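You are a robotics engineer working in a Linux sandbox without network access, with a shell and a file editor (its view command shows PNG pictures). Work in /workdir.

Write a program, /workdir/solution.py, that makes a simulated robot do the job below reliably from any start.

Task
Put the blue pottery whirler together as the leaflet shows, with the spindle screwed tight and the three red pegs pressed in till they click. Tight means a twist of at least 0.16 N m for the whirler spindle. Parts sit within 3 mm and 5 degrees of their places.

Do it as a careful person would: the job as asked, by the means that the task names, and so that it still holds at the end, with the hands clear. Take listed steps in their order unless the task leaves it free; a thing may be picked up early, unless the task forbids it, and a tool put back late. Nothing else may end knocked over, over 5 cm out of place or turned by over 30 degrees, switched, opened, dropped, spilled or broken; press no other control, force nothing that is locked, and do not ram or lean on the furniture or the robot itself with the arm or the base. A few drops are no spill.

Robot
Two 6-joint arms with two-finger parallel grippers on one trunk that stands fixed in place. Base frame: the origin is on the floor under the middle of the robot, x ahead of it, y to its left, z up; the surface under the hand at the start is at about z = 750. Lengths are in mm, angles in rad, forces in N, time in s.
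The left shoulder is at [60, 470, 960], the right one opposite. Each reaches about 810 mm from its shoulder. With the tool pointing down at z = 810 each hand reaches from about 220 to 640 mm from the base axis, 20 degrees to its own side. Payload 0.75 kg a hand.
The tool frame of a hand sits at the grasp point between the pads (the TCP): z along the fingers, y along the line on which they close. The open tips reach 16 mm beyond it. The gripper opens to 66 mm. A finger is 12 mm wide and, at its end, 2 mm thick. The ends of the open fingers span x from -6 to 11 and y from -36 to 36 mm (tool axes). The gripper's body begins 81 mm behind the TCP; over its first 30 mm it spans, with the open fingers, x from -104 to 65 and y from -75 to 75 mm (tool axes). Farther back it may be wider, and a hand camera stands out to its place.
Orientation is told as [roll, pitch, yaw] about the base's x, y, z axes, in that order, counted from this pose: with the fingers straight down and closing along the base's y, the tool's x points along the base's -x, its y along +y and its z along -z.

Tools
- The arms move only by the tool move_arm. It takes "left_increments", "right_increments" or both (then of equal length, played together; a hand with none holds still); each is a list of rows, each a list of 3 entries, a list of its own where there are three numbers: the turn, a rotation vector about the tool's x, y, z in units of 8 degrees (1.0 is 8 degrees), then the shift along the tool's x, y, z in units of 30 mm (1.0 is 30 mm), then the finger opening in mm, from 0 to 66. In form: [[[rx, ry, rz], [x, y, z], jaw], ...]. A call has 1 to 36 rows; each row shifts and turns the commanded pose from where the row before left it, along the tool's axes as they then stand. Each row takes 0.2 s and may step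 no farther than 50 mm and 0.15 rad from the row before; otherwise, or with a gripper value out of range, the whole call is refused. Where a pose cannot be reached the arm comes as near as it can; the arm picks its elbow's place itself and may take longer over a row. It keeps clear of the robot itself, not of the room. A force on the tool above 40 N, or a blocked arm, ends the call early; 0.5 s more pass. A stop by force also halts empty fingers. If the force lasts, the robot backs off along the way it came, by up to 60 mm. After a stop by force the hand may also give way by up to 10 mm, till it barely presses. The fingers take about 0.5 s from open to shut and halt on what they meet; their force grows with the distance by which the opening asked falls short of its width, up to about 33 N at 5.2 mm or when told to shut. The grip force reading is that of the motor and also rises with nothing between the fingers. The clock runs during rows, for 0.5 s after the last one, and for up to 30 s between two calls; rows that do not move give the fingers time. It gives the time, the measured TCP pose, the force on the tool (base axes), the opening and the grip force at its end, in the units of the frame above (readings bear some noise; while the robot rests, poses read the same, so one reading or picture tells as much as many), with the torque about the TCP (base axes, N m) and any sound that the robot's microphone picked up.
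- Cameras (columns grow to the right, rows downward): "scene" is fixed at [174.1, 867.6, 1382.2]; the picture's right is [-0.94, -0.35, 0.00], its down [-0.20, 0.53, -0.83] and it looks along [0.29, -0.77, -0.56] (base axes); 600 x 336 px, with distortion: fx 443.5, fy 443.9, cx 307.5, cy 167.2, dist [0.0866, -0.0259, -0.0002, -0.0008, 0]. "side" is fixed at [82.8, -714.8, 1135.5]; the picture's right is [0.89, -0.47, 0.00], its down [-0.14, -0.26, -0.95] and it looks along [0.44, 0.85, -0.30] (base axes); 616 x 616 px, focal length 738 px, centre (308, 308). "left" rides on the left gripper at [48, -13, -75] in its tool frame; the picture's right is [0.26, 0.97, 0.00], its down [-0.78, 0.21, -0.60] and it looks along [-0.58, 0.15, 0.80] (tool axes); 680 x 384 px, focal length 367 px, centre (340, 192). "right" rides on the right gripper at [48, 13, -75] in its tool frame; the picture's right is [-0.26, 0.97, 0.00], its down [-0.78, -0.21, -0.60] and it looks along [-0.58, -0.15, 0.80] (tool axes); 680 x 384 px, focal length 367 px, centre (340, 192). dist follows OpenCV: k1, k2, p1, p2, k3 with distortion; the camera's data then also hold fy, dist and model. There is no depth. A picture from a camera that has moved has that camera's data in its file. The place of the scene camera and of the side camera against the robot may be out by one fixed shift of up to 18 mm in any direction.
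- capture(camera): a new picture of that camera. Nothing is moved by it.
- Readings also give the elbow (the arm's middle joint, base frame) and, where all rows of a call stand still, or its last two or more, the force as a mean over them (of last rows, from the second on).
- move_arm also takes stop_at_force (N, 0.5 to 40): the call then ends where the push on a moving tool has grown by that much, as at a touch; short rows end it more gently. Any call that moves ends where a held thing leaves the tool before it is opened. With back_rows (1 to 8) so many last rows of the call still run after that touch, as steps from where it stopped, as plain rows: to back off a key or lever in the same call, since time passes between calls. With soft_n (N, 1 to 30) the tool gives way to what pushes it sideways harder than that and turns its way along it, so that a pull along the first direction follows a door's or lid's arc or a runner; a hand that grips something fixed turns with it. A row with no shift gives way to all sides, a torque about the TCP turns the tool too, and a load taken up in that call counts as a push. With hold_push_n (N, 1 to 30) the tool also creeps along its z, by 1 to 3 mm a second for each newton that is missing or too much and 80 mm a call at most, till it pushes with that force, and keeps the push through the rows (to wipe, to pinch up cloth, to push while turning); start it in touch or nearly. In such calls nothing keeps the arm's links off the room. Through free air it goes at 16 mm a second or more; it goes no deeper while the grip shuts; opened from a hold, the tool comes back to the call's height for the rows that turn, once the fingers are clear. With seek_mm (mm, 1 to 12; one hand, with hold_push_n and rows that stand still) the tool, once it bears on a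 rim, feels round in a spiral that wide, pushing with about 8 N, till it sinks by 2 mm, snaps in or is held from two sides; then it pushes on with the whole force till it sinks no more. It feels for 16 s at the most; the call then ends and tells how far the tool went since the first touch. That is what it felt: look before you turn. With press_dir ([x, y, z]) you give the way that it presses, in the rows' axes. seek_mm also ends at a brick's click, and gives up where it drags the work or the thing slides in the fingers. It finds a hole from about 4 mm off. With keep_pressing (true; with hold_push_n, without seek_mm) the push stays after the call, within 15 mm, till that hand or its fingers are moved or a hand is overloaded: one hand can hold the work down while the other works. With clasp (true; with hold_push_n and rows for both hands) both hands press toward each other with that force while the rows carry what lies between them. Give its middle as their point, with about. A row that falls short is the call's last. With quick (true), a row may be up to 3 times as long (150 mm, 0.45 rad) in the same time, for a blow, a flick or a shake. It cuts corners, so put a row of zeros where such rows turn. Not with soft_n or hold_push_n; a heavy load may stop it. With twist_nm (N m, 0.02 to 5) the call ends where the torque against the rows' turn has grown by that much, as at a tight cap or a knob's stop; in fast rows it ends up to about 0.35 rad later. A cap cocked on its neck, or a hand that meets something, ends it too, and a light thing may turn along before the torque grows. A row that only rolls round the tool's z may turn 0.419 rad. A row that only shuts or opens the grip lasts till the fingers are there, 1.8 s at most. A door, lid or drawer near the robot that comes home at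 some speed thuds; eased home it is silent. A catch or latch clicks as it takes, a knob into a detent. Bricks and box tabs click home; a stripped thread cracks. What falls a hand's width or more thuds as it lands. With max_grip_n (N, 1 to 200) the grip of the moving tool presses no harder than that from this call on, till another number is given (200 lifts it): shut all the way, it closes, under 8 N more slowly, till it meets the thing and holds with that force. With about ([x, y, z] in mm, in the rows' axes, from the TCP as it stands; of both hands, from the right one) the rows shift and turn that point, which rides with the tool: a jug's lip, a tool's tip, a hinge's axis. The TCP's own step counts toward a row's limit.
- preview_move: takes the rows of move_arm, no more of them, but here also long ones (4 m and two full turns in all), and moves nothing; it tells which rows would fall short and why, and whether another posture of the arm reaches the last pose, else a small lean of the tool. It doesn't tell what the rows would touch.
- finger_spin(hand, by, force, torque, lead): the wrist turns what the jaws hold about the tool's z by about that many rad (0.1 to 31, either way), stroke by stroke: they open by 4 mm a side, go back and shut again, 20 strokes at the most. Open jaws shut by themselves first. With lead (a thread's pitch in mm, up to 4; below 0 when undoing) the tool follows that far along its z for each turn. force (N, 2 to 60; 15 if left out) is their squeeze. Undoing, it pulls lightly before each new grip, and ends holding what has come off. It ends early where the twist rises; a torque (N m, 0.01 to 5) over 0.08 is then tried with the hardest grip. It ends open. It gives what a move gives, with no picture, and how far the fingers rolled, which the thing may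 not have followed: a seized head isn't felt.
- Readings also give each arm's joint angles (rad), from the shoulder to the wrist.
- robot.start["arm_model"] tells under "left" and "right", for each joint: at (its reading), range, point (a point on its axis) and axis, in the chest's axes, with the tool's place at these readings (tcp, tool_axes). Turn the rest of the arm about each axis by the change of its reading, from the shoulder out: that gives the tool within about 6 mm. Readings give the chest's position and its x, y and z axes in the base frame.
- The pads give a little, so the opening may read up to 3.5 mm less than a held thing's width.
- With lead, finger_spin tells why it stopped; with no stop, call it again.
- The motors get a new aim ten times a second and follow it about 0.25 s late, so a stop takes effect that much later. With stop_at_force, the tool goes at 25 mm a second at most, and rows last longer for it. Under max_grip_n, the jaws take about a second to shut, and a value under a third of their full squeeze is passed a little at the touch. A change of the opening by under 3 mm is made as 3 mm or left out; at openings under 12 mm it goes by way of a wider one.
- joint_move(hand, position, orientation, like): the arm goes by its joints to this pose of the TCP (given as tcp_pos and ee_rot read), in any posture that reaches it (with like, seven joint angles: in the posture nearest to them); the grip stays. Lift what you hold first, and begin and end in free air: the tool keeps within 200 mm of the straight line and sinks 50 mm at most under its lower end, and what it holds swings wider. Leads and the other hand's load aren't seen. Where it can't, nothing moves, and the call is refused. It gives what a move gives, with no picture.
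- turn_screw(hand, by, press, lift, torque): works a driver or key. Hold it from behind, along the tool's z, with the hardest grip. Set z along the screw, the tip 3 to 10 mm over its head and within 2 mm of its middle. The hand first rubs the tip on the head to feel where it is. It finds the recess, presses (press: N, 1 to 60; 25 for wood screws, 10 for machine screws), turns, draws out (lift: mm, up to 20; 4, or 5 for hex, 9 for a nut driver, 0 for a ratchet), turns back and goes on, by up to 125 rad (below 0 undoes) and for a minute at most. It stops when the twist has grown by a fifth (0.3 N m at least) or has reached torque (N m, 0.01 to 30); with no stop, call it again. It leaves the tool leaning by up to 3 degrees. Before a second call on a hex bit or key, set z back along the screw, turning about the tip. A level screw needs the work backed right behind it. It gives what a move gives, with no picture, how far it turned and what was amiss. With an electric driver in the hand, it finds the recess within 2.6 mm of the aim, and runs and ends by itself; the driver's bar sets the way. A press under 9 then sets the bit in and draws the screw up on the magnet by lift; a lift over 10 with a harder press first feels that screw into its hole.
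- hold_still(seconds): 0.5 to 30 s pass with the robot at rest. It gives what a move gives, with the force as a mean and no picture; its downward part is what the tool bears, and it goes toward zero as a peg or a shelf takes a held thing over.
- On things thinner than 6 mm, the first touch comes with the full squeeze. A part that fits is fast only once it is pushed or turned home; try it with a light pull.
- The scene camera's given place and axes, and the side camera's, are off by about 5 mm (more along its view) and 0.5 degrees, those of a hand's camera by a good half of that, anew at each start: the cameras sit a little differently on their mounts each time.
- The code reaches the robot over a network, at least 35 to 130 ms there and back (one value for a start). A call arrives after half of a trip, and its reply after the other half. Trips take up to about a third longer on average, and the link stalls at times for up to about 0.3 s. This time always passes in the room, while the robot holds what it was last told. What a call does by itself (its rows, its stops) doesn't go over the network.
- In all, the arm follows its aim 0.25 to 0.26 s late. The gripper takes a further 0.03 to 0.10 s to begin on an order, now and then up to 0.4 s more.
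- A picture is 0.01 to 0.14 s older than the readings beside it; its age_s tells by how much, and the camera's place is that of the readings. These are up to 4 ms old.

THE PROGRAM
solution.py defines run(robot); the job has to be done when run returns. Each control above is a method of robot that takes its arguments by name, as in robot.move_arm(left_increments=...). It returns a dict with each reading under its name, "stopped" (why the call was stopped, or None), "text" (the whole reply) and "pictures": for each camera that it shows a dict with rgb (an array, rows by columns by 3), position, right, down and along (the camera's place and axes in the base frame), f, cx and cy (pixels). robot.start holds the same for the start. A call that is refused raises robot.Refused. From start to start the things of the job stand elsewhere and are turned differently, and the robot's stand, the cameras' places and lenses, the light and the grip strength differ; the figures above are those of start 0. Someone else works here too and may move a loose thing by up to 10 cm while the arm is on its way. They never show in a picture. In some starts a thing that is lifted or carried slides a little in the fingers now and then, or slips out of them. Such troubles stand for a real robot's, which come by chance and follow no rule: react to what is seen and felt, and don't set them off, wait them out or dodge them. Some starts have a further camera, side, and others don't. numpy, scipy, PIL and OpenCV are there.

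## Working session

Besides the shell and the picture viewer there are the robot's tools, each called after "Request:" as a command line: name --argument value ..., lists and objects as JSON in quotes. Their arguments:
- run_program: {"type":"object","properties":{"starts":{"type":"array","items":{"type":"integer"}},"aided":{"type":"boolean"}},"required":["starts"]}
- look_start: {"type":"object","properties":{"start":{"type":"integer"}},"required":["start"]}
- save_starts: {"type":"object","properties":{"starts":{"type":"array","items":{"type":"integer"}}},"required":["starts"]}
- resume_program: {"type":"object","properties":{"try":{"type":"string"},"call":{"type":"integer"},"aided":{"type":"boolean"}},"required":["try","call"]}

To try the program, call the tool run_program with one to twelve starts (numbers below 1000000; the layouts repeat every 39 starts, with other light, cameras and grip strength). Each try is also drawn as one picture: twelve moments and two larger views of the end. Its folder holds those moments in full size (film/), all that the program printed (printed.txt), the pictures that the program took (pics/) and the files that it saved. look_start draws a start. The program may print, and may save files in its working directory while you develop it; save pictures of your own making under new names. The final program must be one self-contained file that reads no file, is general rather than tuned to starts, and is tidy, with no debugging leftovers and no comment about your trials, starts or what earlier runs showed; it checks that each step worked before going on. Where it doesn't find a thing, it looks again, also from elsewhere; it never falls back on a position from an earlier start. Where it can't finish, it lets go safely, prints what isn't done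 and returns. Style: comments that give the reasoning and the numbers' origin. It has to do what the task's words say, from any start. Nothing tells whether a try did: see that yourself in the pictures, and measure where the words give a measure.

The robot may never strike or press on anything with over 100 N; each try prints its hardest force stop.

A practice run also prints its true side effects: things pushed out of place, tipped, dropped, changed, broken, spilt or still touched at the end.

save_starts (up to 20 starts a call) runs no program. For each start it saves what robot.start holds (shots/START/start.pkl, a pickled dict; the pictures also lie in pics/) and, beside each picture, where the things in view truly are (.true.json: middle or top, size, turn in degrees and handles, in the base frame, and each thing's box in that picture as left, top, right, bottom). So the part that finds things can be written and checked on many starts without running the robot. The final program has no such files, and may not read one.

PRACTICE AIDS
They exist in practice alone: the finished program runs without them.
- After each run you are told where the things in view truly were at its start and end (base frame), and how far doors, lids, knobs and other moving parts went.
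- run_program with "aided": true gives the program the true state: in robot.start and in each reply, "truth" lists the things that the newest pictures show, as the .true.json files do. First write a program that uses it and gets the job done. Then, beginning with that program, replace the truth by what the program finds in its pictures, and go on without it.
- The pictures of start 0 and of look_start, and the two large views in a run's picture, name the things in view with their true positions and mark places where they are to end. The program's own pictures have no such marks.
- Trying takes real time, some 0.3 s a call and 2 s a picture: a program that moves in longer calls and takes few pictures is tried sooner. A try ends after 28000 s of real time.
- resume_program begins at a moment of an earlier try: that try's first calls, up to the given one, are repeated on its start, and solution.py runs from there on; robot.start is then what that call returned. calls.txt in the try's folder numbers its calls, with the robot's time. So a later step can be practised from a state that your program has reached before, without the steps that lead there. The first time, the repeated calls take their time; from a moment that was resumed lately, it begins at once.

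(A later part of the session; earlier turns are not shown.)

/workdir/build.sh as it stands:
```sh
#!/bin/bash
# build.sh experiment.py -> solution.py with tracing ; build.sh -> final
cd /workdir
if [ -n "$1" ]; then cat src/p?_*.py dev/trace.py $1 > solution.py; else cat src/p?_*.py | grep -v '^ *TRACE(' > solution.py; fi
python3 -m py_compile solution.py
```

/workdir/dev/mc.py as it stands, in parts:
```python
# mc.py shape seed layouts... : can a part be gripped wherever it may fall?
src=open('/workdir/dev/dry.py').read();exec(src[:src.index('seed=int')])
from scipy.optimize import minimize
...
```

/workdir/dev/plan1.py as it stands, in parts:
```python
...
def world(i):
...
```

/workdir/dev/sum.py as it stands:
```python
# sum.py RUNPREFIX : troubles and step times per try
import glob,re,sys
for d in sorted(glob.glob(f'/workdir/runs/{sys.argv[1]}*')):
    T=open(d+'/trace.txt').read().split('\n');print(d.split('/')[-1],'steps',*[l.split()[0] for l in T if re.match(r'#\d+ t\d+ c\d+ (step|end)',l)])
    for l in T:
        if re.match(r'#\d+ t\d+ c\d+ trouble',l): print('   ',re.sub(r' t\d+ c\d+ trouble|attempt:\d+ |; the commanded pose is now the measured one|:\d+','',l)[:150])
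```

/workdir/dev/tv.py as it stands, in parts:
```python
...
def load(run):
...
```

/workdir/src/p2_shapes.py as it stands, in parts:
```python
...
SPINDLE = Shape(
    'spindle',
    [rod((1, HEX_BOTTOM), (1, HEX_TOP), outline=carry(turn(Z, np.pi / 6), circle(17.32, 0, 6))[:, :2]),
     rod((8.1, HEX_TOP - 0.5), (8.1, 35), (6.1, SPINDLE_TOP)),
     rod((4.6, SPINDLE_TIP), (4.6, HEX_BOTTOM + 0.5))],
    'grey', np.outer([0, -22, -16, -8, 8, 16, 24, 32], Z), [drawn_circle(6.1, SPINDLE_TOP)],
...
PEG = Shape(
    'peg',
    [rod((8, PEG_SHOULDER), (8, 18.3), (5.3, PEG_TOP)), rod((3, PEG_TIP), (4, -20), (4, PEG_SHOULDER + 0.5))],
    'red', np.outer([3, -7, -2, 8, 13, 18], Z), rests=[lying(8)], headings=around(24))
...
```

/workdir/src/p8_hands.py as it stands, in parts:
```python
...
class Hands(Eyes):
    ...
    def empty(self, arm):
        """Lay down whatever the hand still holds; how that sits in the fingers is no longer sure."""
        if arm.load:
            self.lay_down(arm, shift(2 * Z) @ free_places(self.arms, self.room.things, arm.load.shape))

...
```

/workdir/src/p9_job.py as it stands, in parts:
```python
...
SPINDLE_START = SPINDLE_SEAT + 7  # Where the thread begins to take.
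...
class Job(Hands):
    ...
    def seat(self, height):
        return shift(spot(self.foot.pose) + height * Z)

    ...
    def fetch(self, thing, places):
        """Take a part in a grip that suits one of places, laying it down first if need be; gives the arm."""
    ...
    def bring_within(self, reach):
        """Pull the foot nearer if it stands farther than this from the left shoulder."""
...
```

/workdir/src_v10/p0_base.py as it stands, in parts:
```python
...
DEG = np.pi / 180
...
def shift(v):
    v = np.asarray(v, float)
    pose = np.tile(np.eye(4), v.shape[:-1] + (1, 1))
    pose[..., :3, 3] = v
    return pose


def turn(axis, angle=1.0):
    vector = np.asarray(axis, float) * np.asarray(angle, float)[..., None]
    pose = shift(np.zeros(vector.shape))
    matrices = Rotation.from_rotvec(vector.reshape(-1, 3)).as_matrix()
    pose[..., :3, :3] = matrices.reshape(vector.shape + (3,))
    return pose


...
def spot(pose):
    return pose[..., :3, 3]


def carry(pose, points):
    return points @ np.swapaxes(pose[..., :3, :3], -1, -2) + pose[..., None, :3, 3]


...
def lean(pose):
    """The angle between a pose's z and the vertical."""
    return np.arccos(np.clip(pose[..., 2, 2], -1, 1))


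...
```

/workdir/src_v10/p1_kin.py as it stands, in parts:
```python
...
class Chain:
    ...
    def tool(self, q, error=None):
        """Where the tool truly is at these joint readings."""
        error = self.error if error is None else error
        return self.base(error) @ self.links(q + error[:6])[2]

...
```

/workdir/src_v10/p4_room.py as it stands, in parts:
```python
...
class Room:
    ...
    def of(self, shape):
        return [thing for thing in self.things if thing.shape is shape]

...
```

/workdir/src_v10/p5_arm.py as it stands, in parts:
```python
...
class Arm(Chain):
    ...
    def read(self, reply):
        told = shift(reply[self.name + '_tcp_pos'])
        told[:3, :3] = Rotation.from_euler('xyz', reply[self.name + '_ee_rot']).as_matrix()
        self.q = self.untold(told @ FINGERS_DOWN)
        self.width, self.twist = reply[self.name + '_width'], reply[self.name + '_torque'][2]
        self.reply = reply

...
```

```bash
cd /workdir; sed -n 1,330p src/p9*
```

```text
# -------------------------------------------------------------------- the job

# Heights over the table in the finished whirler: each part rests on the one below.
SPINDLE_SEAT = FOOT_TOP - HEX_BOTTOM
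SPINDLE_START = SPINDLE_SEAT + 7  # Where the thread begins to take.
SHAFT_TOP = SPINDLE_SEAT + SPINDLE_TOP
HEAD_SEAT = SPINDLE_SEAT + HEX_TOP + 2 * THICKNESS[WASHER] + THICKNESS[BALL_RING]


class Job(Hands):
    """The steps of the leaflet."""

    def __init__(self, robot):
        super().__init__(robot)
        self.stack = []  # The parts that are on the foot.
        self.head = None  # The head, once it is among them.
        self.astray = []  # Parts that have to be found again.
        self.undone = ['spindle screwed tight', 'first washer', 'ball ring', 'second washer', 'head',
                       'first peg', 'second peg', 'third peg']

    def seat(self, height):
        return shift(spot(self.foot.pose) + height * Z)

    def look_at_whirler(self, arm, near=None):
        """Look at the whirler past whatever the hand holds, from a posture near this one if one is given."""
        for attempt in range(4):
            mark = self.head or self.foot
            if near is None or attempt % 2:
                q = self.stands(arm, mark.middle + 25 * Z, (170, 260), 60, 25, 3000)
            else:
                q = near + self.chance.normal(size=(3000, 6)) * 75 / LEVERS
                q = q[arm.leeway(q) > 0.02]
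            optics, cameras = self.optics, arm.camera(q)
            pixels = optics.pixels(carry(inv(cameras), carry(mark.pose, mark.shape.skin[::2])))
            shown = optics.look_up(optics.between_fingers(arm, arm.width if arm.load else OPEN, arm.load), pixels).mean(1)
            sight = spot(cameras) - mark.middle
            costs = (-4 * shown + norm(sight, axis=1) / 150 + np.abs(unit(sight)[:, 2] - 0.75) * 2
                     + np.abs((q - (arm.q if near is None else near)) * LEVERS).max(1) / 250)
            if arm.load:  # No hand gets at what falls close behind the whirler, or off the table.
                held = spot(arm.tool(q))
                reach = apart(held, spot(arm.shoulder)) - apart(mark.middle, spot(arm.shoulder))
                costs += np.clip(reach / 70 + 0.3, 0, 1) + np.maximum(self.room.front + 110 - held[:, 0], 0) / 40
            for view in self.views[-2:]:  # What one picture has left in doubt, another from there would too.
                costs += 0.8 * np.exp(-(norm(spot(cameras) - view.eye, axis=1) / 60) ** 2)
            if not self.go_to_best(arm, q, costs):
                raise Trouble('no place to see the whirler from')
            view = self.look(arm)
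            if self.see_whirler(view):
                return view
            if attempt or not arm.load:  # A load may just have been in the way.
                self.find_whirler()
        raise Trouble('the whirler does not show clearly')

    def see_whirler(self, view):
        """Bring the places of the foot and all that is on it up to date, if the view shows it."""
        if self.head:
            fit = self.refit(self.head, view.past([]), 6, spread(60, 3) * DEG, doubt([10, 10, 1.5, 1, 1, 15]))
        else:
            level = Thing(FOOT, shift(np.r_[self.foot.middle[:2], TABLE]))
            fit = self.refit(level, view.past(self.stack), 6)
        TRACE('whirler', self.head or self.foot, fit)
        seen = fit.match > 0.5 and fit.tint > 0.45 and fit.match * fit.visible > 0.11
        if seen:
            self.move_whirler(fit.pose)
            # The head looks the same after a third of a turn, but for the pegs that are in.
            pegs = np.reshape([part.middle for part in self.stack if part.shape is PEG], (-1, 3))
            poses = fit.pose @ turn(Z, around(3))
            red = view.look_up(view.colour('red'), view.project(carry(poses @ inv(fit.pose), pegs)), 0.3).sum(1)
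            if red.max() > red[0] + 0.8:
                self.move_whirler(poses[red.argmax()])
        return seen

    def move_whirler(self, pose):
        """Note that the whirler's widest part has this pose."""
        mark = self.head or self.foot
        step = between(mark.pose, pose) * [1, 1, 1, 0, 0, mark is self.head]
        change = nudge(mark.pose, step) @ inv(mark.pose)
        for thing in [self.foot] + self.stack:
            onto_axis = shift(np.r_[(spot(pose) - spot(thing.pose))[:2], step[2]])
            thing.pose = (change if thing.shape in (HEAD, PEG) else onto_axis) @ thing.pose

    def find_whirler(self):
        mark, things = self.head or self.foot, self.room.things
        self.room.things = [thing for thing in things if thing not in [self.foot] + self.stack]
        try:
            tall = max(carry(thing.pose, thing.shape.skin)[:, 2].max() for thing in [self.foot] + self.stack) - TABLE
            self.move_whirler(self.look_for(mark.shape, [HEAD_SEAT if self.head else 0], mark.middle, tall)[0])
        finally:
            self.room.things = things if self.foot in things else things + [self.foot]

    def fetch(self, thing, places):
        """Take a part in a grip that suits one of places, laying it down first if need be; gives the arm."""
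        for _ in range(4):
            arm, hold, spin, rest = plan(self.arms, thing, places, self.besides(thing), self.besides(thing))
            if rest is None:
                # The hand looks at the whirler from about where it will work, while it has nothing to drop.
                costs, spins = best_spins(arm, 72, places, [hold.tool], [hold.jaw], self.besides(thing))
                tools = places @ spins[:, 0] @ hold.tool
                self.look_at_whirler(arm, arm.solve(shift(60 * Z) @ tools[costs.argmin()]))
            self.take(arm, thing, hold, spin)
            if rest is None:
                return arm
            self.lay_down(arm, rest[None])
        raise Trouble(f'no good grip on the {thing.shape.name}')

    def insert(self, arm, places, entry, point):
        """Start the load into or onto the whirler, which its point meets entry above one of places.

        Gives that place, and how far the load has gone in.
        """
        for attempt in range(4):
            view = self.look_at_whirler(arm, arm.q) if attempt else self.look(arm)
            self.check_grip(arm)
            self.see_load(arm, view)
            place = self.best_put(arm, places())
            arm.shunned.append(place @ inv(arm.load.pose))
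            self.travel(arm, arm.solve(shift((entry + 22) * Z) @ place @ inv(arm.load.pose)))
            self.hover(arm, shift((entry + 10) * Z) @ place, point, 2.0)
            # One picture of both from here leaves out what the calibration has missed.
            view = self.look(arm)
            self.check_grip(arm)
            if self.see_load(arm, view) and arm.load.shape is SPINDLE:
                continue  # It has slid, and against the foot its mirroring sides show too faintly to say how.
            mark = self.head or self.foot
            group = Group([mark] + [thing for thing in [self.foot] + self.stack if thing is not mark])
            fit = Fit(group, mark.pose, [view.past([])], doubt([1, 1, 0.7, 0.2, 0.2, 2 if self.head else 0.01]), 1.5)
            TRACE('group', between(mark.pose, fit.pose) * [1, 1, 1, 57, 57, 57], fit.match, fit.visible)
            if fit.match > 0.4:
                place = fit.pose @ inv(mark.pose) @ place
            elif fit.match < 0.25 < fit.visible:
                continue  # The whirler has been moved since the last look.
            place = aligned(shift(spot(place)), arm.pose @ arm.load.pose)
            self.hover(arm, shift((entry + 4) * Z) @ place, point, 1.0)
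            off = self.feel_in(arm, shift(entry * Z) @ place, point)
            TRACE('inserted', entry, off)
            if -off[2] > {SPINDLE: 1, PEG: 1.5}.get(arm.load.shape, 2.5) and norm(off[:2]) < ASTRAY:
                arm.shunned.pop()
                # Sight and touch are about equally good, so the place is taken half way between them.
                return shift(off * [0.5, 0.5, 0]) @ place, -off[2]
            self.line(arm, shift(25 * Z) @ arm.pose, 12)
        raise Trouble(f'the {arm.load.shape.name} does not go into its place')

    def height_on_shaft(self, part, height, view):
        """How far over its seat at this height a view shows a ring or the head on the shaft, or None."""
        if part.shape is HEAD:
            turns = turn(Z, HEAD.headings)
        else:  # A ring may hang askew.
            turns = turn(np.r_[[0 * Z], circle(10 * DEG, 0, 6), circle(21 * DEG, 0, 10)])
        rises = grid([0], [0], np.arange(-1, SHAFT_TOP - height + 2))
        fits = [Fit(part.shape, guess, [view], doubt([1.5, 1.5, 2, 4, 4, 10]), 2)
                for _, guess in best_poses([view], part.shape, self.seat(height) @ turns, rises, 1, 2)]
        fit = max(fits, key=lambda fit: fit.match)
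        TRACE('on shaft', height, fit)
        rise = spot(fit.pose)[2] - spot(self.seat(height))[2]
        if fit.match < 0.5 or fit.tint < 0.45 or rise < -3.5:
            return None
        part.pose = fit.pose
        return rise

    def comb_down(self, part, height):
        """Push a ring or the head that hangs on the shaft down to its seat, with a finger on each side."""
        arm, top = self.left, height + part.shape.high[2]
        arm.jaw = 23
        # If it hangs askew, one finger has to meet its high side.
        across = np.arctan2(part.pose[1, 2], part.pose[0, 2]) + np.array([-0.5, 0.5]) * np.pi
        tools = self.seat(top + FINGERTIP) @ turn(Z, across) @ FINGERS_DOWN @ shift(-PAD_X * X)
        goal = tools[np.abs(arm.solve(tools)[:, 5]).argmin()]
        rise = max(SHAFT_TOP, part.middle[2] - TABLE + part.shape.high[2]) - top + 10
        self.travel(arm, arm.solve(shift((rise + 25) * Z) @ goal))
        arm.settle(shift(rise * Z) @ goal, within=1.2)
        for left in np.arange(rise, -6, -6):
            self.line(arm, shift(left * Z) @ goal, 10, free=False)
        self.line(arm, shift((rise + 25) * Z) @ goal)

    def seated(self, part, height):
        """Look whether a ring or the head is on the shaft, and if so see that it is all the way down."""
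        for attempt in range(4):
            others = self.besides(part)
            self.room.things = others + [Thing(part.shape, self.seat(SHAFT_TOP))]
            try:
                distances = (220, 280) if part.shape is HEAD else (150, 210)
                q = self.stands(self.left, spot(self.seat(height + 20)), distances, 55, 25, 3000)
                if not self.go_to_best(self.left, q, np.abs((q - self.left.q) * LEVERS).max(1)):
                    raise Trouble('no place to see the whirler from')
            finally:
                self.room.things = others
            rise = self.height_on_shaft(part, height, self.look(self.left))
            if rise is not None and rise < 2.5:
                return True
            if rise is not None:
                self.room.things.append(part)
                self.comb_down(part, height)
            elif attempt:
                return False
        raise Lost(f'the {part.shape.name} is jammed on the shaft')

    def head_places(self):
        """The head is put on with no boss right behind the shaft, where the left hand reaches worst."""
        x, y, _ = spot(self.left.shoulder) - self.foot.middle
        return self.seat(HEAD_SEAT) @ turn(Z, np.arctan2(y, x) + np.array([0, 15, 30]) * DEG)

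    def slip_on(self, part, height):
        """Slide a ring or the head down the shaft to this height."""
        def places():
            return self.head_places() if part.shape is HEAD else self.seat(height)[None]

        if part not in self.stack:
            self.bring_within(585)  # Here the hand may lean, so it reaches a little farther than for the spindle.
            arm = self.fetch(part, places())
            entry = SHAFT_TOP - height
            place, depth = self.insert(arm, places, entry, 0 * Z)
            # A ring that has swung in the pads would only be wedged tighter by more pushing.
            left = entry - depth if depth < 4.5 else self.lower(arm, place, entry - 9)
            if left < entry - 8:
                left = self.lower(arm, place, 2, 12)
            TRACE('left', left)
            self.let_go(arm, shift(left * Z) @ place)
            rise = self.height_on_shaft(part, height, self.look(arm))
            if (left > 3 or rise is None or rise > 2.5) and not self.seated(part, height):
                raise Missing(part)
            self.note_on_whirler(part, height)

    def note_on_whirler(self, part, height):
        part.pose = aligned(self.seat(height), part.pose)
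        self.room.things = self.besides(part) + [part]
        self.stack.append(part)
        if part.shape is HEAD:
            self.head = part

    def loose_pins(self):
        return [part for part in self.room.of(PEG) + self.room.of(SPINDLE) if part not in self.stack]

    def stretch(self):
        return apart(self.foot.middle, spot(self.left.shoulder))

    def mount_place(self, stretch):
        """A place for the foot, about this far from the left shoulder, to which it can be pulled."""
        here, shoulder = spot(self.foot.pose), spot(self.left.shoulder)
        places = here + grid(spread(200, 8), spread(200, 8), [0])
        places = places[(places[:, 0] > self.room.front + 60) & (np.abs(apart(places, shoulder) - stretch) < 15)]
        ways = np.linspace(here, places, 12)[2:]
        # Small parts can be taken out of the way; the others must be passed by.
        large = Room([thing for thing in self.room.things if thing.shape in (BOARD, HEAD)])
        small = Room(self.loose_pins() + self.room.of(LEAFLET))
        tight = [np.maximum(need - room.distance(ways + height * Z, table=False), 0).max(0)
                 for room, height, need in ((large, 12, 85), (large, 33, 85), (small, 8, 85))]
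        return places[(apart(places, here) + 20 * tight[0] + 20 * tight[1] + 0.5 * tight[2]).argmin()]

    def relay(self, part, places, later):
        """Move a part, if need be, to where it can be fetched for one of places when these things stand round it."""
        for _ in range(3):
            arm, hold, spin, rest = plan(self.arms, part, places, self.besides(part), later)
            if rest is None:
                return
            self.take(arm, part, hold, spin)
            self.lay_down(arm, rest[None])

    def clear_way(self, place):
        """Move the spindle and the pegs out of the foot's way to place."""
        feet = [Thing(FOOT, pose) for pose in shift(np.linspace(spot(self.foot.pose), place, 5)[1:])]
        for part in self.loose_pins():
            if Room(feet).distance(carry(part.pose, part.shape.skin), table=False).min() < 8:
                places = place + (BOSSES + (HEAD_SEAT - PEG_SHOULDER) * Z if part.shape is PEG else [SPINDLE_START * Z])
                self.relay(part, shift(places), [thing for thing in self.besides(part) if thing is not self.foot] + feet)

    def ready_pegs(self):
        """The head on the whirler will bar the way to pegs behind it, so those are moved first."""
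        head = Thing(HEAD, self.head_places()[1])
        for peg in self.room.of(PEG):
            later = [thing for thing in self.besides(peg) if thing.shape is not HEAD] + [head]
            self.relay(peg, head.pose @ shift(BOSSES - PEG_SHOULDER * Z), later)

    def drag_foot(self, place):
        """The foot is too heavy to lift, but it slides when pulled by its boss with about 20 N."""
        arm, holds = self.left, HOLDS[FOOT]
        poses = shift(np.linspace(spot(self.foot.pose), place, 3))
        tools = poses[:, None, None] @ turn(Z, around(72)) @ np.array([hold.tool for hold in holds])[:, None]
        passed = [thing for thing in self.besides(self.foot) if thing not in self.stack]
        costs = (effort(arm, tools[0], holds[0].jaw, self.besides(self.foot), 0.01)
                 + effort(arm, tools[1:], holds[0].jaw, passed, 0.01).sum(0))
        how, spin = np.unravel_index(costs.argmin(), costs.shape)
        TRACE('drag', place, costs.min(), holds[how])
        if np.isinf(costs.min()):
            raise Trouble('no way to pull the foot within reach')
        self.grasp(arm, self.foot, holds[how], turn(Z, around(72)[spin]))
        goal = shift(place - spot(self.foot.pose)) @ arm.pose
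        for _ in range(30):
            way = between(arm.pose, goal)
            if norm(way[:2]) < 8:
                break
            pull = arm.bend(15 * unit(way[:3] * [1, 1, 0]), arm.hold.pad)
            left = way * [1, 1, 0, 0, 0, 0] * max(1 - 20 / norm(way[:2]), 0)  # After a step of 20.
            self.line(arm, nudge(goal, -left), 6, free=False, bend=pull)
            TRACE('pull', between(arm.pose, goal)[:3], arm.force, arm.width)
            self.check_grip(arm)
        self.line(arm, arm.pose, 6, free=False)
        self.let_go(arm, shift(np.r_[spot(arm.pose @ arm.load.pose)[:2], TABLE]))
        self.move_whirler(self.foot.pose)
        self.look_at_whirler(arm)

    def bring_within(self, reach):
        """Pull the foot nearer if it stands farther than this from the left shoulder."""
        for _ in range(4):
            if self.stretch() < reach:
                return
            place = self.mount_place(reach - 31)
            self.clear_way(place)
            self.drag_foot(place)
        raise Trouble('the foot does not come within reach')

    def stand_spindle(self, spindle):
        """Set the spindle's thread into the foot's hole, where it stands by itself."""
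        def places():
            return self.seat(SPINDLE_START)[None]

        arm = self.fetch(spindle, places())
        self.let_go(arm, self.insert(arm, places, FOOT_TOP - SPINDLE_TIP - SPINDLE_START, SPINDLE_TIP * Z)[0])
        self.stack.append(spindle)

    def height_in_foot(self, spindle, view):
        """Fit the spindle's height and the turn of its hexagon; gives how far it is from home, or None."""
        poses = self.seat(SPINDLE_SEAT) @ turn(Z, around(60)[:10])
        guess = best_poses([view], SPINDLE, poses, grid(spread(3, 1), spread(3, 1), np.arange(-1, 9.5)), 1, 1)[0][1]
        fit = Fit(SPINDLE, guess, [view], doubt([0.5, 0.5, 3, 2, 2, 10]), 1.5)
        TRACE('spindle', fit)
        if fit.match < 0.5:
            return None
        left = spot(fit.pose)[2] - spot(self.seat(SPINDLE_SEAT))[2]
        spindle.pose = aligned(shift(spot(fit.pose) + max(-left, 0) * Z), fit.pose)
        return left
```

```bash
cd /workdir; sed -n 331,620p src/p9*
```

```text
    def find_in_foot(self, spindle):
        """Look from up to three sides for the spindle in the foot; gives how far it is from home, or None."""
        for _ in range(3):
            left = self.height_in_foot(spindle, self.look_at_whirler(self.left))
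            if left is not None:
                return left
        return None

    def after_stroke(self, spindle):
        left = self.height_in_foot(spindle, self.look(self.left))
        if left is None:
            raise Trouble('the spindle is not where the hand has turned it')
        return left

    def over_spindle(self, spindle, tips, spins, roll):
        """The left hand's pose on the spindle's axis with its fingertips at this height on it, nearest to a roll."""
        tools = spindle.pose @ shift((tips + FINGERTIP) * Z) @ turn(Z, spins) @ FINGERS_DOWN
        return tools[np.abs(self.left.solve(tools)[:, 5] - roll).argmin()]

    def run_down(self, spindle):
        """Start the thread by the shaft, in strokes of the wrist.

        It has 7 to go at 1.5 a turn, so a stroke of 5.4 rad makes 1.3. The shaft would
        roll out of the pads as the thread comes home, so this ends well before that.
        """
        arm = self.left
        arm.jaw = OPEN
        self.travel(arm, arm.solve(self.over_spindle(spindle, HEX_TOP + 6, around(72), 2.7) @ LAST_LOOK))
        arm.jaw = 34
        self.line(arm, self.over_spindle(spindle, HEX_TOP + 18, around(72), 2.7))
        for _ in range(4):
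            arm.settle(self.over_spindle(spindle, HEX_TOP + 7, around(720), 2.7), within=1.0)
            arm.grip(0)
            free = arm.roll(-2.7, 0.2, twist_nm=0.12)
            TRACE('stroke', arm.width, arm.twist, arm.force, free)
            arm.grip(44)
            if not free:
                break
            arm.roll(2.7, 0.4)
            if self.after_stroke(spindle) < 2.7:
                break
        self.line(arm, shift(55 * Z) @ arm.pose)

    def twist_home(self):
        """Turn the gripped hexagon on for one stroke; tells whether it has become tight.

        The twist reading holds about 0.13 N m of the wrist's own friction and as
        much noise. So 0.42 in the mean of three is well over the 0.16 asked for, and
        not much more can be had: the foot turns along on the table.
        """
        arm, twists, stopped = self.left, [], False
        # The stroke takes several calls, and each minds only how the twist grows during it.
        for goal in np.linspace(arm.aim[5], -2.0, 4)[1:]:
            stopped = stopped or not arm.roll(goal, 0.06, twist_nm=0.15) or arm.twist > 0.24
        while stopped and len(twists) < 16 and not (len(twists) > 2 and np.mean(twists[-3:]) > 0.42):
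            arm.roll(arm.aim[5] - 0.02 * (arm.twist < 0.5), 0.03)
            twists.append(arm.twist)
            TRACE('tighten', arm.q[5], (arm.aim[5] - arm.q[5]) * 1000, arm.twist)
        arm.roll(arm.q[5], 0.05)
        return stopped and np.mean(twists[-3:]) > 0.34

    def tighten(self, spindle):
        """Turn the spindle home by its hexagon, on which the pads cannot slip; a stroke makes 1 mm."""
        arm = self.left
        for _ in range(12):
            goal = self.over_spindle(spindle, HEX_BOTTOM + 4, around(6) + 30 * DEG, 2.2)
            arm.jaw = OPEN
            self.travel(arm, arm.solve(shift(60 * Z) @ goal))
            arm.jaw = 48
            self.line(arm, shift(20 * Z) @ goal)
            arm.settle(goal, within=1.2)
            arm.grip(0, 4)
            TRACE('hex', arm.width)
            tight = self.twist_home()
            arm.grip(48)
            self.line(arm, shift(30 * Z) @ arm.pose)
            arm.jaw = OPEN
            self.line(arm, shift(25 * Z) @ arm.pose)
            left = self.after_stroke(spindle)
            TRACE('home', tight, left)
            if tight and left < 3:
                return
        raise Trouble('the spindle does not get tight')

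    def mount_spindle(self, spindle):
        self.bring_within(556)  # So far the arm reaches with its wrist 400 over the table, upright over the spindle.
        if spindle not in self.stack:
            self.stand_spindle(spindle)
        left = self.find_in_foot(spindle)
        if left is None:
            raise Missing(spindle)
        if left > 4.5:
            self.run_down(spindle)
        self.tighten(spindle)

    def free_bosses(self):
        places = self.head.pose @ shift(BOSSES - PEG_SHOULDER * Z)
        pegs = [part for part in self.stack if part.shape is PEG]
        return places[[all(apart(spot(place), peg.middle) > 20 for peg in pegs) for place in places]]

    def press(self, arm, home):
        """Push the held peg down toward home, harder and harder, and let it go; tells whether it has clicked."""
        goal, tip = home @ inv(arm.load.pose), carry(arm.load.pose, PEG_TIP * Z[None])[0]
        for force in range(6, 31, 3):  # The task's range for push fits.
            height = spot(arm.pose)[2] - spot(goal)[2]
            if arm.clicked or height < -6:  # So deep, the fingers must be sliding.
                break
            if force > 10 and height > 7:  # 9 N take a peg down to its catch.
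                raise Trouble('the peg stands beside its hole')
            self.line(arm, shift((height - 1.5) * Z) @ goal, 4, free=False, bend=arm.bend(-force * Z, tip))
            TRACE('press', force, between(goal, arm.pose) * [1, 1, 1, 57, 57, 57], arm.force, arm.width, arm.clicked)
        self.line(arm, shift((spot(arm.pose) - spot(goal)) * Z) @ goal, 4, free=False)
        if not arm.clicked:
            self.see_load(arm, self.look(arm))
            off = between(home, arm.pose @ arm.load.pose)
            if off[2] < -4.5 or norm(off[3:5]) > 10 * DEG:
                raise Trouble('the peg is not in its hole')
        self.let_go(arm, home)
        return arm.clicked

    def height_in_boss(self, peg, places, view):
        """How far over its home a view shows a peg in one of these bosses, or None."""
        fits = [Fit(PEG, best_poses([view], PEG, place[None], grid([0], [0], np.arange(-1, 13)), 1, 1)[0][1],
                    [view], doubt([1, 1, 2, 2, 2, 1]), 1.5) for place in places]
        fit, place = max(zip(fits, places), key=lambda pair: pair[0].match * pair[0].tint)
        TRACE('in boss', between(place, fit.pose)[:3], fit)
        if fit.match < 0.4 or fit.tint < 0.6:
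            return None
        peg.pose = shift((spot(fit.pose) - spot(place)) * Z) @ place
        return spot(peg.pose)[2] - spot(place)[2]

    def press_in(self, peg):
        """Set a peg into a free boss, if it is not yet in one, and press it till it has clicked and sits home."""
        arm, clicked = self.left, False
        if peg not in self.stack:
            arm = self.fetch(peg, self.free_bosses())
            home, _ = self.insert(arm, self.free_bosses, PEG_SHOULDER - PEG_TIP, PEG_TIP * Z)
            clicked = self.press(arm, home)
            self.stack.append(peg)
        for presses in range(4):
            view = self.look_at_whirler(arm)
            homes = self.head.pose @ shift(BOSSES - PEG_SHOULDER * Z)
            rise = self.height_in_boss(peg, homes[[apart(spot(homes), peg.middle).argmin()]], view)
            if rise is None:
                raise Missing(peg)
            # A peg that has not clicked stands 3 high. If the click went unheard, it is home after a second push.
            if (clicked and rise < 2.5) or (presses and rise < 1.5):
                return
            # It was pushed askew. Standing free in its hole, it is upright for a new grip.
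            arm, hold, spin, _ = plan(self.arms, peg, peg.pose[None], self.besides(peg), self.besides(peg))
            self.grasp(arm, peg, hold, spin)
            self.stack.remove(peg)
            clicked |= self.press(arm, shift(-rise * Z) @ arm.pose @ arm.load.pose)
            self.stack.append(peg)
        raise Trouble('the peg does not click')

    def find_again(self, part):
        """Find a part that was moved or has fallen."""
        if part is self.foot:
            return self.find_whirler()
        self.room.things = self.besides(part)
        if part in self.stack:
            self.stack.remove(part)
        # What was last over the whirler may have dropped into its place.
        height, off_axis = self.next_height(), apart(part.middle, self.foot.middle)
        if part.shape in (WASHER, BALL_RING, HEAD) and off_axis < 25 and self.seated(part, height):
            return self.note_on_whirler(part, height)
        if part.shape is PEG and self.head and off_axis < 90:
            view = self.look_at_whirler(self.left)
            if self.height_in_boss(part, self.free_bosses(), view) is not None:
                self.room.things.append(part)
                return self.stack.append(part)
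        if part.shape is SPINDLE and off_axis < 25:
            part.pose = self.seat(SPINDLE_START)
            self.room.things.append(part)
            if self.find_in_foot(part) is not None:
                return self.stack.append(part)
            self.room.things.remove(part)
        pose, views = self.look_for(part.shape, RING_LEVELS if part.shape in THICKNESS else [0], part.middle, fallen=True)
        board, = self.room.of(BOARD)
        rings = [ring for ring in self.room.things + [part] if on_post(ring) and board.distance(ring.middle[None]) < 12]
        part.pose = pose
        self.room.things.append(part)
        if on_post(part) and apart(carry(board.pose, POSTS), part.middle).min() > 8:
            # A ring that sits at a post's height, but not on a known post, has been moved with its board.
            moved = self.find_board(part, views)
            if moved is not None:
                for ring in rings:
                    ring.pose = pose if ring is part else moved @ inv(board.pose) @ ring.pose
                board.pose = moved

    def next_height(self):
        return SPINDLE_SEAT + HEX_TOP + sum(THICKNESS.get(part.shape, 0) for part in self.stack)

    def make_room(self, part):
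        """Take the loose head away from a part that no grip can get at, or else pull the foot away from it."""
        for head in self.room.of(HEAD) if not self.head else []:
            if part is not head and apart(part.middle, head.middle) < 200:  # So far it can bar a leaning hand.
                self.empty(self.fetch(head, self.head_places()))
            elif apart(part.middle, self.foot.middle) < 200:
                self.bring_within(max(self.stretch() - 40, 430))

    def recover(self, trouble):
        """Get back to empty hands, with the place of every part known."""
        if isinstance(trouble, Missing) and trouble.thing not in self.astray:
            self.astray.append(trouble.thing)
        for arm in self.arms:
            self.astray += filter(None, [self.back_off(arm)])
        for arm in self.arms:
            self.empty(arm)
        if isinstance(trouble, Hemmed):
            self.make_room(trouble.thing)
        while self.astray:
            self.find_again(self.astray[0])
            del self.astray[0]

    def attempt(self, step, *arguments):
        """Do a step; after trouble, put things right and do it again."""
        last = None
        for _ in range(12):
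            try:
                if last:
                    self.recover(last)
                return step(*arguments)
            except (Trouble, self.robot.Refused, ValueError) as trouble:  # A fit to nothing is a ValueError.
                print(f'Trouble: {trouble}')
                TRACE('trouble', trouble, where())
                last = trouble
        raise Lost('the trouble does not end')

    def finish(self, step, *arguments):
        """Do the next step of the leaflet."""
        self.attempt(step, *arguments)
        print(f'Done: {self.undone.pop(0)}')
        TRACE('step', self)

    def assemble(self):
        self.attempt(self.calibrate)
        self.attempt(self.survey)
        TRACE('things', *self.room.things)
        TRACE('step', self)
        room = self.room
        (spindle,), (ring,), (head,), washers = room.of(SPINDLE), room.of(BALL_RING), room.of(HEAD), room.of(WASHER)
        self.finish(self.mount_spindle, spindle)
        for part in (washers[0], ring, washers[1]):
            self.finish(self.slip_on, part, self.next_height())
        self.attempt(self.ready_pegs)
        self.finish(self.slip_on, head, HEAD_SEAT)
        # The right hand reaches only the bosses on its own side, so its pegs go first.
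        for peg in sorted(room.of(PEG), key=lambda peg: peg.middle[1]):
            self.finish(self.press_in, peg)

    def withdraw(self):
        """End with both hands empty and clear of everything."""
        def release(arm):
            if arm.load:  # There was no place to lay it, so it is set on whatever lies below.
                self.lower(arm, shift(np.r_[arm.pose[:2, 3], TABLE] - spot(arm.pose)) @ arm.pose @ arm.load.pose, 0, 7)
                self.let_go(arm, arm.pose @ arm.load.pose)

        # Neither arm is parked before both are empty, for a parked hand hangs beyond the table.
        for step in (self.back_off, self.empty, release, lambda arm: self.travel(arm, PARKED)):
            for arm in self.arms:
                try:
                    step(arm)
                except (Trouble, self.robot.Refused, ValueError) as trouble:
                    print(f'Trouble: {trouble}')


def run(robot):
    job = Job(robot)
    try:
        job.assemble()
    except Exception as reason:  # Whatever has gone wrong, the hands still have to let go safely.
        print(f'Giving up: {reason}. Not done: {", ".join(job.undone)}.')
        TRACE('crash', repr(reason), where())
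    job.withdraw()
```

```bash
cd /workdir; ./build.sh && python3 dev/unused.py; cat dev/ed.py; cat dev/r425.py | head -60; sed -n 1,60p dev/dry.py
```

```text
attr set()
long []
2447 130940
def sub(f,a,b,n=1):
    f='/workdir/src/'+[x for x in __import__('os').listdir('/workdir/src') if x.startswith(f)][0]
    s=open(f).read(); assert s.count(a)>=1,(f,a); assert n!=1 or s.count(a)==1,(f,a,s.count(a)); open(f,'w').write(s.replace(a,b))
def cut(f,a,b,new):
    f='/workdir/src/'+[x for x in __import__('os').listdir('/workdir/src') if x.startswith(f)][0]
    s=open(f).read();assert s.count(a)==1,(f,a,s.count(a));i=s.index(a);j=s.index(b,i) if b else len(s);open(f,'w').write(s[:i]+new+s[j:])
exec(open('/workdir/dev/tv.py').read())
import json,sys
from PIL import Image
v0=look('068_start425',61);arm=v0.arm;p0=arm.load.pose.copy()
e=Job.__new__(Job);e.room=Room(v0.things)
got=[]
def TRACE(*a): got.append(a)
ims=[]
for n in ['074','079','095','102','104','110','121']:
    pic=json.load(open(f'/workdir/runs/067_start425/pics/{n}_right.json'));pic['rgb']=np.array(Image.open(f'/workdir/runs/067_start425/pics/{n}_right.png').convert('RGB'))
    v=View(pic,arm)
    if n in ('095','104','121') and 0: continue
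    try: m=e.see_load(arm,v)
    except Trouble as t: m=t
    _,_,p,f=got[-1]
    print(n,m,spot(p).round(1),p[:3,2].round(2),f'm{f.match:.2f} v{f.visible:.2f}', 'H', round(Fit(SPINDLE,v.tool@p0,[v],doubt([0.02]*6),1.5).match,2))
    im=v.rgb.copy();pts,_=SPINDLE.seen(f.pose,v.eye)
    im=cv2.resize(im[60:220,260:420],None,fx=3,fy=3,interpolation=cv2.INTER_CUBIC)
    for u in (v.project(carry(f.pose,pts))-[260,60]+.5)*3: cv2.circle(im,tuple(np.int32(u)),1,(255,0,0),-1)
    ims.append(im)
ims.append(ims[0]*0)
Image.fromarray(np.vstack([np.hstack(ims[:4]),np.hstack(ims[4:])])).save('/workdir/v.png')
# dry run of the job's planning on layouts from truth: dry.py seed layouts...
exec(open('/workdir/dev/plan1.py').read().replace('Hands.__new__(Hands)','Dry.__new__(Dry)'))
out=[];last=[]
TRACE=lambda *a:last.append(a)
class Dry(Job):
    def travel(s,arm,goal):
        for mover,target in ((arm.other,PARKED),(arm,goal)):
            if np.abs(mover.q-target).max()>.001:
                if s.room.route(mover,target) is None: out.append('NOWAY');pickle.dump((mover.name,mover.q,target,mover.error,mover.width,mover.load and (mover.load.shape.name,mover.load.pose),[(t.shape.name,t.pose) for t in s.room.things]),open(f'/tmp/noway_{seed}_{i}_{len(out)}.pkl','wb'))
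                elif mover.load:
                    way,pace=s.room.route(mover,target);Q=np.concatenate([np.linspace(a,b,12) for a,b in zip([mover.q]+way,way)])
                    P=carry(mover.tool(Q)@mover.load.pose,mover.load.shape.middle[None])[:,0];F=P*[1,1,0]
                    out[-1]+=f"<{off_line(F[None],F[:1],F[-1:]+1e-6).max():.0f},{P[:,2].max()-max(P[0,2],P[-1,2]):.0f}{'' if len(way)==7 else 'J'}{'s'*(pace<20)}>"
                mover.q=target.copy()
    def grasp(s,arm,thing,hold,spin):
        arm.width=66.;s.travel(arm,arm.solve(thing.pose@spin@hold.entry@LAST_LOOK))
        p=[l for l in last if l[0] in('plan','drag')][-1]
        out.append(f"{thing.shape.name[:2]}{arm.name[0].upper()}{p[2]:.1f}"+(f'(w{hold.thickness:.0f}j{hold.jaw:.0f})' if hold.cost>.45 else '')+(f'[h{carry(hold.tool,hold.pad[None])[0,2]:.0f} t{np.arctan2(hold.tool[0,2],-hold.tool[2,2])/DEG:.0f}]' if thing.shape is SPINDLE else ''))
        arm.q=arm.solve(thing.pose@spin@hold.entry);s.room.things.remove(thing)
        arm.load,arm.hold,arm.width=Thing(thing.shape,inv(spin@hold.tool)),hold,hold.thickness;arm.load.part=thing;arm.bare_sag=0
    def line(s,arm,goal,*a,**k): arm.q=arm.solve(goal)
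    def lower(s,arm,place,low,*a): arm.q=arm.solve(place@inv(arm.load.pose));return 0
    def lay_down(s,arm,rests): Job.lay_down(s,arm,rests);out[-1]+='>'+'b'*int(spot(rests[0])[2]>772)
    def look_at_whirler(s,*a): pass
    def put(s,arm,places,entry):
        place=s.best_put(arm,places);s.travel(arm,arm.solve(shift((entry+22)*Z)@place@inv(arm.load.pose)));s.lower(arm,place,0)
        s.stack.append(arm.load.part);s.let_go(arm,place)
seed=int(sys.argv[1])
for i in map(int,sys.argv[2:]):
    e=world(i);e.stack=[];e.head=None;e.astray=[];e.left.other,e.right.other=e.right,e.left;e.room.unknown=25;rng=np.random.default_rng(seed*100+i)
    for a in e.arms:
        a.grip=lambda *x:0;a.bend=lambda *x:0;a.force=0;a.sag=0;type(a).pose=property(lambda a:a.tool(a.q))
        if seed: a.error=rng.normal(size=18)*ERROR_SIZES*.7;a.error[12:14]=rng.normal(size=2)*5
    out=[];t0=time.time();f0=e.foot.middle.copy();r=e.room
    try:
        e.bring_within(556);out.append(f'[{apart(f0,e.foot.middle):.0f}]')
        sp=r.of(SPINDLE)[0];pl=e.seat(SPINDLE_START)[None];e.put(e.fetch(sp,pl),pl,2)
        W=r.of(WASHER)
        for p in (W[0],r.of(BALL_RING)[0],W[1],r.of(HEAD)[0]):
            if p.shape is HEAD: e.ready_pegs()
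            h=e.next_height();pl=e.head_places() if p.shape is HEAD else e.seat(h)[None];e.put(e.fetch(p,pl),pl,SHAFT_TOP-h)
        e.head=p
        for peg in sorted(r.of(PEG),key=lambda p:p.middle[1]): e.put(e.fetch(peg,e.free_bosses()),e.free_bosses(),11)
    except Trouble as x:
        p=[l for l in last if l[0] in('plan','drag')][-1];out.append(f'FAIL {x} {p[1].middle[:2].round() if p[0]=="plan" else p[1]}')
    print(i,f'{time.time()-t0:.0f}s',' '.join(out),flush=True)
```

```bash
cd /workdir; cat > dev/dry3.py <<'EOF'
src=open('/workdir/dev/dry.py').read()
exec(src[:src.index('seed=int')])
seed=0
for i in map(int,sys.argv[1:]):
  for shape in (SPINDLE,PEG):
   for sw in (-70,-45,45,70):
    e=world(i);e.stack=[];e.head=None;e.astray=[];e.left.other,e.right.other=e.right,e.left;e.room.unknown=25
    for a in e.arms:
        a.grip=lambda *x:0;a.bend=lambda *x:0;a.force=0;a.sag=0;type(a).pose=property(lambda a:a.tool(a.q))
    out=[];t0=time.time();r=e.room
    try:
        e.bring_within(556)
        sp=r.of(shape)[0];pl=e.seat(SPINDLE_START)[None];arm=e.fetch(sp,pl)
        arm.load.pose=shift(arm.hold.pad)@turn(Y,sw*DEG)@shift(-arm.hold.pad)@arm.load.pose
        t0=time.time()
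        e.empty(arm)
        out.append('ok')
    except Trouble as x:
        out.append(f'{x} load={arm.load} pose={spot(sp.pose).round()} lean={lean(sp.pose)/DEG:.0f} low={carry(sp.pose,sp.shape.skin)[:,2].min():.0f}')
    print(i,shape.name,sw,f'{time.time()-t0:.0f}s',' '.join(out[-2:]),flush=True)
EOF
OMP_NUM_THREADS=1 timeout 560 python3 dev/dry3.py 35 3
```

```text
35 spindle -70 1s spR3.6[h24 t42]<1,15J>> ok
35 spindle -45 1s spR3.6[h24 t42]<1,15J> the spindle had to be set down aslant load=None pose=[ 307. -115.  780.] lean=58 low=751
35 spindle 45 1s spR3.6[h24 t42]<2,5J>> ok
35 spindle 70 1s spR3.6[h24 t42]<2,5J>> ok
35 peg -70 1s peL1.8<0,5J>> ok
35 peg -45 1s peL1.8<0,5J>> ok
35 peg 45 2s peL1.8<0,5J> the peg had to be set down aslant load=None pose=[376. 191. 768.] lean=50 low=752
35 peg 70 2s peL1.8<0,5J> the peg had to be set down aslant load=None pose=[292. 247. 763.] lean=70 low=752
3 spindle -70 1s spL2.4[h4 t66]<1,15J> the spindle had to be set down aslant load=None pose=[573. 155. 780.] lean=58 low=752
3 spindle -45 1s spL2.4[h4 t66]<0,15J> the spindle had to be set down aslant load=None pose=[307. 169. 780.] lean=58 low=752
3 spindle 45 1s spL2.4[h4 t66]<0,5J>> ok
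3 spindle 70 1s spL2.4[h4 t66]<0,15J>> ok
3 peg -70 1s peR1.9<0,5J>> ok
3 peg -45 1s peR1.9<1,5J>> ok
3 peg 45 1s peR1.9<0,5J> the peg had to be set down aslant load=None pose=[292. -43. 768.] lean=50 low=752
3 peg 70 2s peR1.9<0,5J> the peg had to be set down aslant load=None pose=[502. -15. 768.] lean=50 low=752
```

```bash
cd /workdir; cp -r src src_v11; ./build.sh dev/e15.py; cat dev/e15.py
```

```text
_run=run
def run(robot):
    try: _run(Counted(robot))
    except Exception as x: print('CRASH',repr(x),where())
    TRACE('end');save_log()
```

Request:
run_program --starts '[429,441,445,464]'

```text
start 429: the program ran to its end; ended at 973 s after 469 calls; force stops 0; side effects: none; picture: runs/069_start429/film.png
truly, at the start (base frame, mm): bearing washer middle [360.0, -115.0, 779.0], turned 90.0 degrees; ball ring middle [435.0, -115.0, 780.0], turned 90.0 degrees; bearing washer middle [510.0, -115.0, 779.0], turned 90.0 degrees; spoked whirler head middle [488.0, 314.0, 770.0], turned -133.0 degrees; whirler spindle middle [315.0, -166.0, 763.0], turned 85.0 degrees; centring peg middle [334.0, 22.0, 758.0], turned -149.0 degrees; centring peg middle [316.0, 171.0, 758.0], turned -140.0 degrees; centring peg middle [641.0, -187.0, 758.0], turned 162.0 degrees; whirler parts board middle [450.0, -85.0, 765.0], turned -90.0 degrees; cast whirler foot middle [460.0, 115.0, 771.0], turned -90.0 degrees
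truly, at the end (base frame, mm): bearing washer middle [456.0, 117.0, 826.0], turned 109.0 degrees; ball ring middle [457.0, 117.0, 819.0], turned 13.0 degrees; bearing washer middle [456.0, 117.0, 811.0], turned 174.0 degrees; spoked whirler head middle [456.0, 118.0, 850.0], turned -178.0 degrees; whirler spindle middle [457.0, 117.0, 821.0], turned 63.0 degrees; centring peg middle [458.0, 63.0, 880.0], turned 19.0 degrees; centring peg middle [504.0, 147.0, 880.0], turned 77.0 degrees; centring peg middle [407.0, 144.0, 880.0], turned 179.0 degrees
Done: spindle screwed tight
Done: first washer
Done: ball ring
Done: second washer
Done: head
Done: first peg
Done: second peg
Trouble: the peg is not between the fingers
Done: third peg

start 441: the program ran to its end; ended at 922 s after 446 calls; force stops 0; side effects: none; picture: runs/069_start441/film.png
truly, at the start (base frame, mm): bearing washer middle [360.0, -115.0, 779.0], turned 90.0 degrees; ball ring middle [435.0, -115.0, 780.0], turned 90.0 degrees; bearing washer middle [510.0, -115.0, 779.0], turned 90.0 degrees; spoked whirler head middle [407.0, 323.0, 770.0], turned 172.0 degrees; whirler spindle middle [572.0, -159.0, 773.0], turned 163.0 degrees; centring peg middle [382.0, 7.0, 758.0], turned -31.0 degrees; centring peg middle [416.0, -179.0, 758.0], turned 11.0 degrees; centring peg middle [283.0, -120.0, 758.0], turned 7.0 degrees; cast whirler foot middle [460.0, 115.0, 771.0], turned -90.0 degrees; whirler parts board middle [450.0, -85.0, 765.0], turned -90.0 degrees
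truly, at the end (base frame, mm): bearing washer middle [459.0, 116.0, 811.0], turned 92.0 degrees; ball ring middle [459.0, 116.0, 819.0], turned -156.0 degrees; bearing washer middle [459.0, 117.0, 826.0], turned 50.0 degrees; spoked whirler head middle [458.0, 116.0, 850.0], turned 166.0 degrees; whirler spindle middle [459.0, 116.0, 821.0], turned 76.0 degrees; centring peg middle [512.0, 131.0, 880.0], turned -133.0 degrees; centring peg middle [444.0, 62.0, 880.0], turned -116.0 degrees; centring peg middle [419.0, 155.0, 880.0], turned -124.0 degrees
truly, parts that move: door lever turns from 0 (shut) to 40 (open) degrees: -0 at the start, -0 to -0 on the way, -0 at the end
Trouble: the spindle is not where it was
Done: spindle screwed tight
Done: first washer
Done: ball ring
Done: second washer
Done: head
Done: first peg
Done: second peg
Done: third peg

start 445: the program ran to its end; ended at 893 s after 437 calls; force stops 0; side effects: none; picture: runs/069_start445/film.png
truly, at the start (base frame, mm): bearing washer middle [336.0, -141.0, 779.0], turned 98.0 degrees; ball ring middle [410.0, -131.0, 780.0], turned 98.0 degrees; bearing washer middle [484.0, -121.0, 779.0], turned 98.0 degrees; spoked whirler head middle [543.0, 302.0, 770.0], turned -1.0 degrees; whirler spindle middle [560.0, -149.0, 763.0], turned -37.0 degrees; centring peg middle [342.0, 86.0, 758.0], turned 77.0 degrees; centring peg middle [577.0, 117.0, 758.0], turned 168.0 degrees; centring peg middle [363.0, 247.0, 758.0], turned -175.0 degrees; whirler parts board middle [421.0, -99.0, 765.0], turned -82.0 degrees; cast whirler foot middle [460.0, 115.0, 771.0], turned -90.0 degrees
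truly, at the end (base frame, mm): bearing washer middle [457.0, 117.0, 826.0], turned 30.0 degrees; ball ring middle [457.0, 117.0, 819.0], turned 24.0 degrees; bearing washer middle [457.0, 117.0, 811.0], turned 51.0 degrees; spoked whirler head middle [457.0, 118.0, 850.0], turned 60.0 degrees; whirler spindle middle [457.0, 117.0, 821.0], turned 132.0 degrees; centring peg middle [409.0, 145.0, 880.0], turned -89.0 degrees; centring peg middle [505.0, 146.0, 880.0], turned 80.0 degrees; centring peg middle [458.0, 62.0, 880.0], turned 53.0 degrees
Done: spindle screwed tight
Trouble: stopped in row 4 (right hand): the held thing left the tool; the commanded pose is now the measured one
Trouble: the washer is not where it was
Done: first washer
Done: ball ring
Done: second washer
Done: head
Done: first peg
Done: second peg
Done: third peg

start 464: the program ran to its end; ended at 1193 s after 538 calls; force stops 0; side effects: none; picture: runs/069_start464/film.png
truly, at the start (base frame, mm): bearing washer middle [390.0, -147.0, 779.0], turned 95.0 degrees; ball ring middle [465.0, -141.0, 780.0], turned 95.0 degrees; bearing washer middle [540.0, -135.0, 779.0], turned 95.0 degrees; spoked whirler head middle [430.0, 314.0, 770.0], turned 94.0 degrees; whirler spindle middle [616.0, -122.0, 771.0], turned -15.0 degrees; centring peg middle [615.0, 81.0, 758.0], turned -165.0 degrees; centring peg middle [341.0, 138.0, 758.0], turned 116.0 degrees; centring peg middle [587.0, 28.0, 758.0], turned 100.0 degrees; whirler parts board middle [478.0, -110.0, 765.0], turned -85.0 degrees; cast whirler foot middle [460.0, 115.0, 771.0], turned -90.0 degrees
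truly, at the end (base frame, mm): bearing washer middle [457.0, 115.0, 826.0], turned -144.0 degrees; ball ring middle [458.0, 116.0, 819.0], turned 22.0 degrees; bearing washer middle [458.0, 116.0, 811.0], turned -175.0 degrees; spoked whirler head middle [458.0, 116.0, 850.0], turned 46.0 degrees; whirler spindle middle [458.0, 116.0, 821.0], turned -91.0 degrees; centring peg middle [417.0, 154.0, 880.0], turned -105.0 degrees; centring peg middle [444.0, 62.0, 880.0], turned -131.0 degrees; centring peg middle [511.0, 132.0, 880.0], turned -153.0 degrees
Trouble: the spindle is not where it was
Done: spindle screwed tight
Done: first washer
Done: ball ring
Done: second washer
Trouble: stopped in row 14 (left hand): the held thing left the tool; the commanded pose is now the measured one
Done: head
Done: first peg
Done: second peg
Done: third peg
```

```bash
cd /workdir; python3 dev/sum.py 069; grep -n -B3 -A25 "before" runs/069_start441/printed.txt | sed -n 1,70p | cut -c1-220
```

```text
069_start429 steps #45 #154 #190 #230 #267 #343 #376 #410 #465 #469
    #424 the peg is not between the fingers press_in fetch take grasp
069_start441 steps #47 #180 #209 #242 #278 #331 #370 #405 #442 #446
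    #67 the spindle is not where it was mount_spindle stand_spindle fetch take grasp
069_start445 steps #46 #149 #213 #250 #285 #328 #362 #400 #433 #437
    #162 stopped in row 4 (right hand): the held thing left the tool slip_on fetch take line go
    #177 the washer is not where it was slip_on fetch take grasp
069_start464 steps #62 #241 #271 #308 #340 #446 #477 #505 #534 #538
    #94 the spindle is not where it was mount_spindle
    #411 stopped in row 14 (left hand): the held thing left the tool slip_on insert travel go
```

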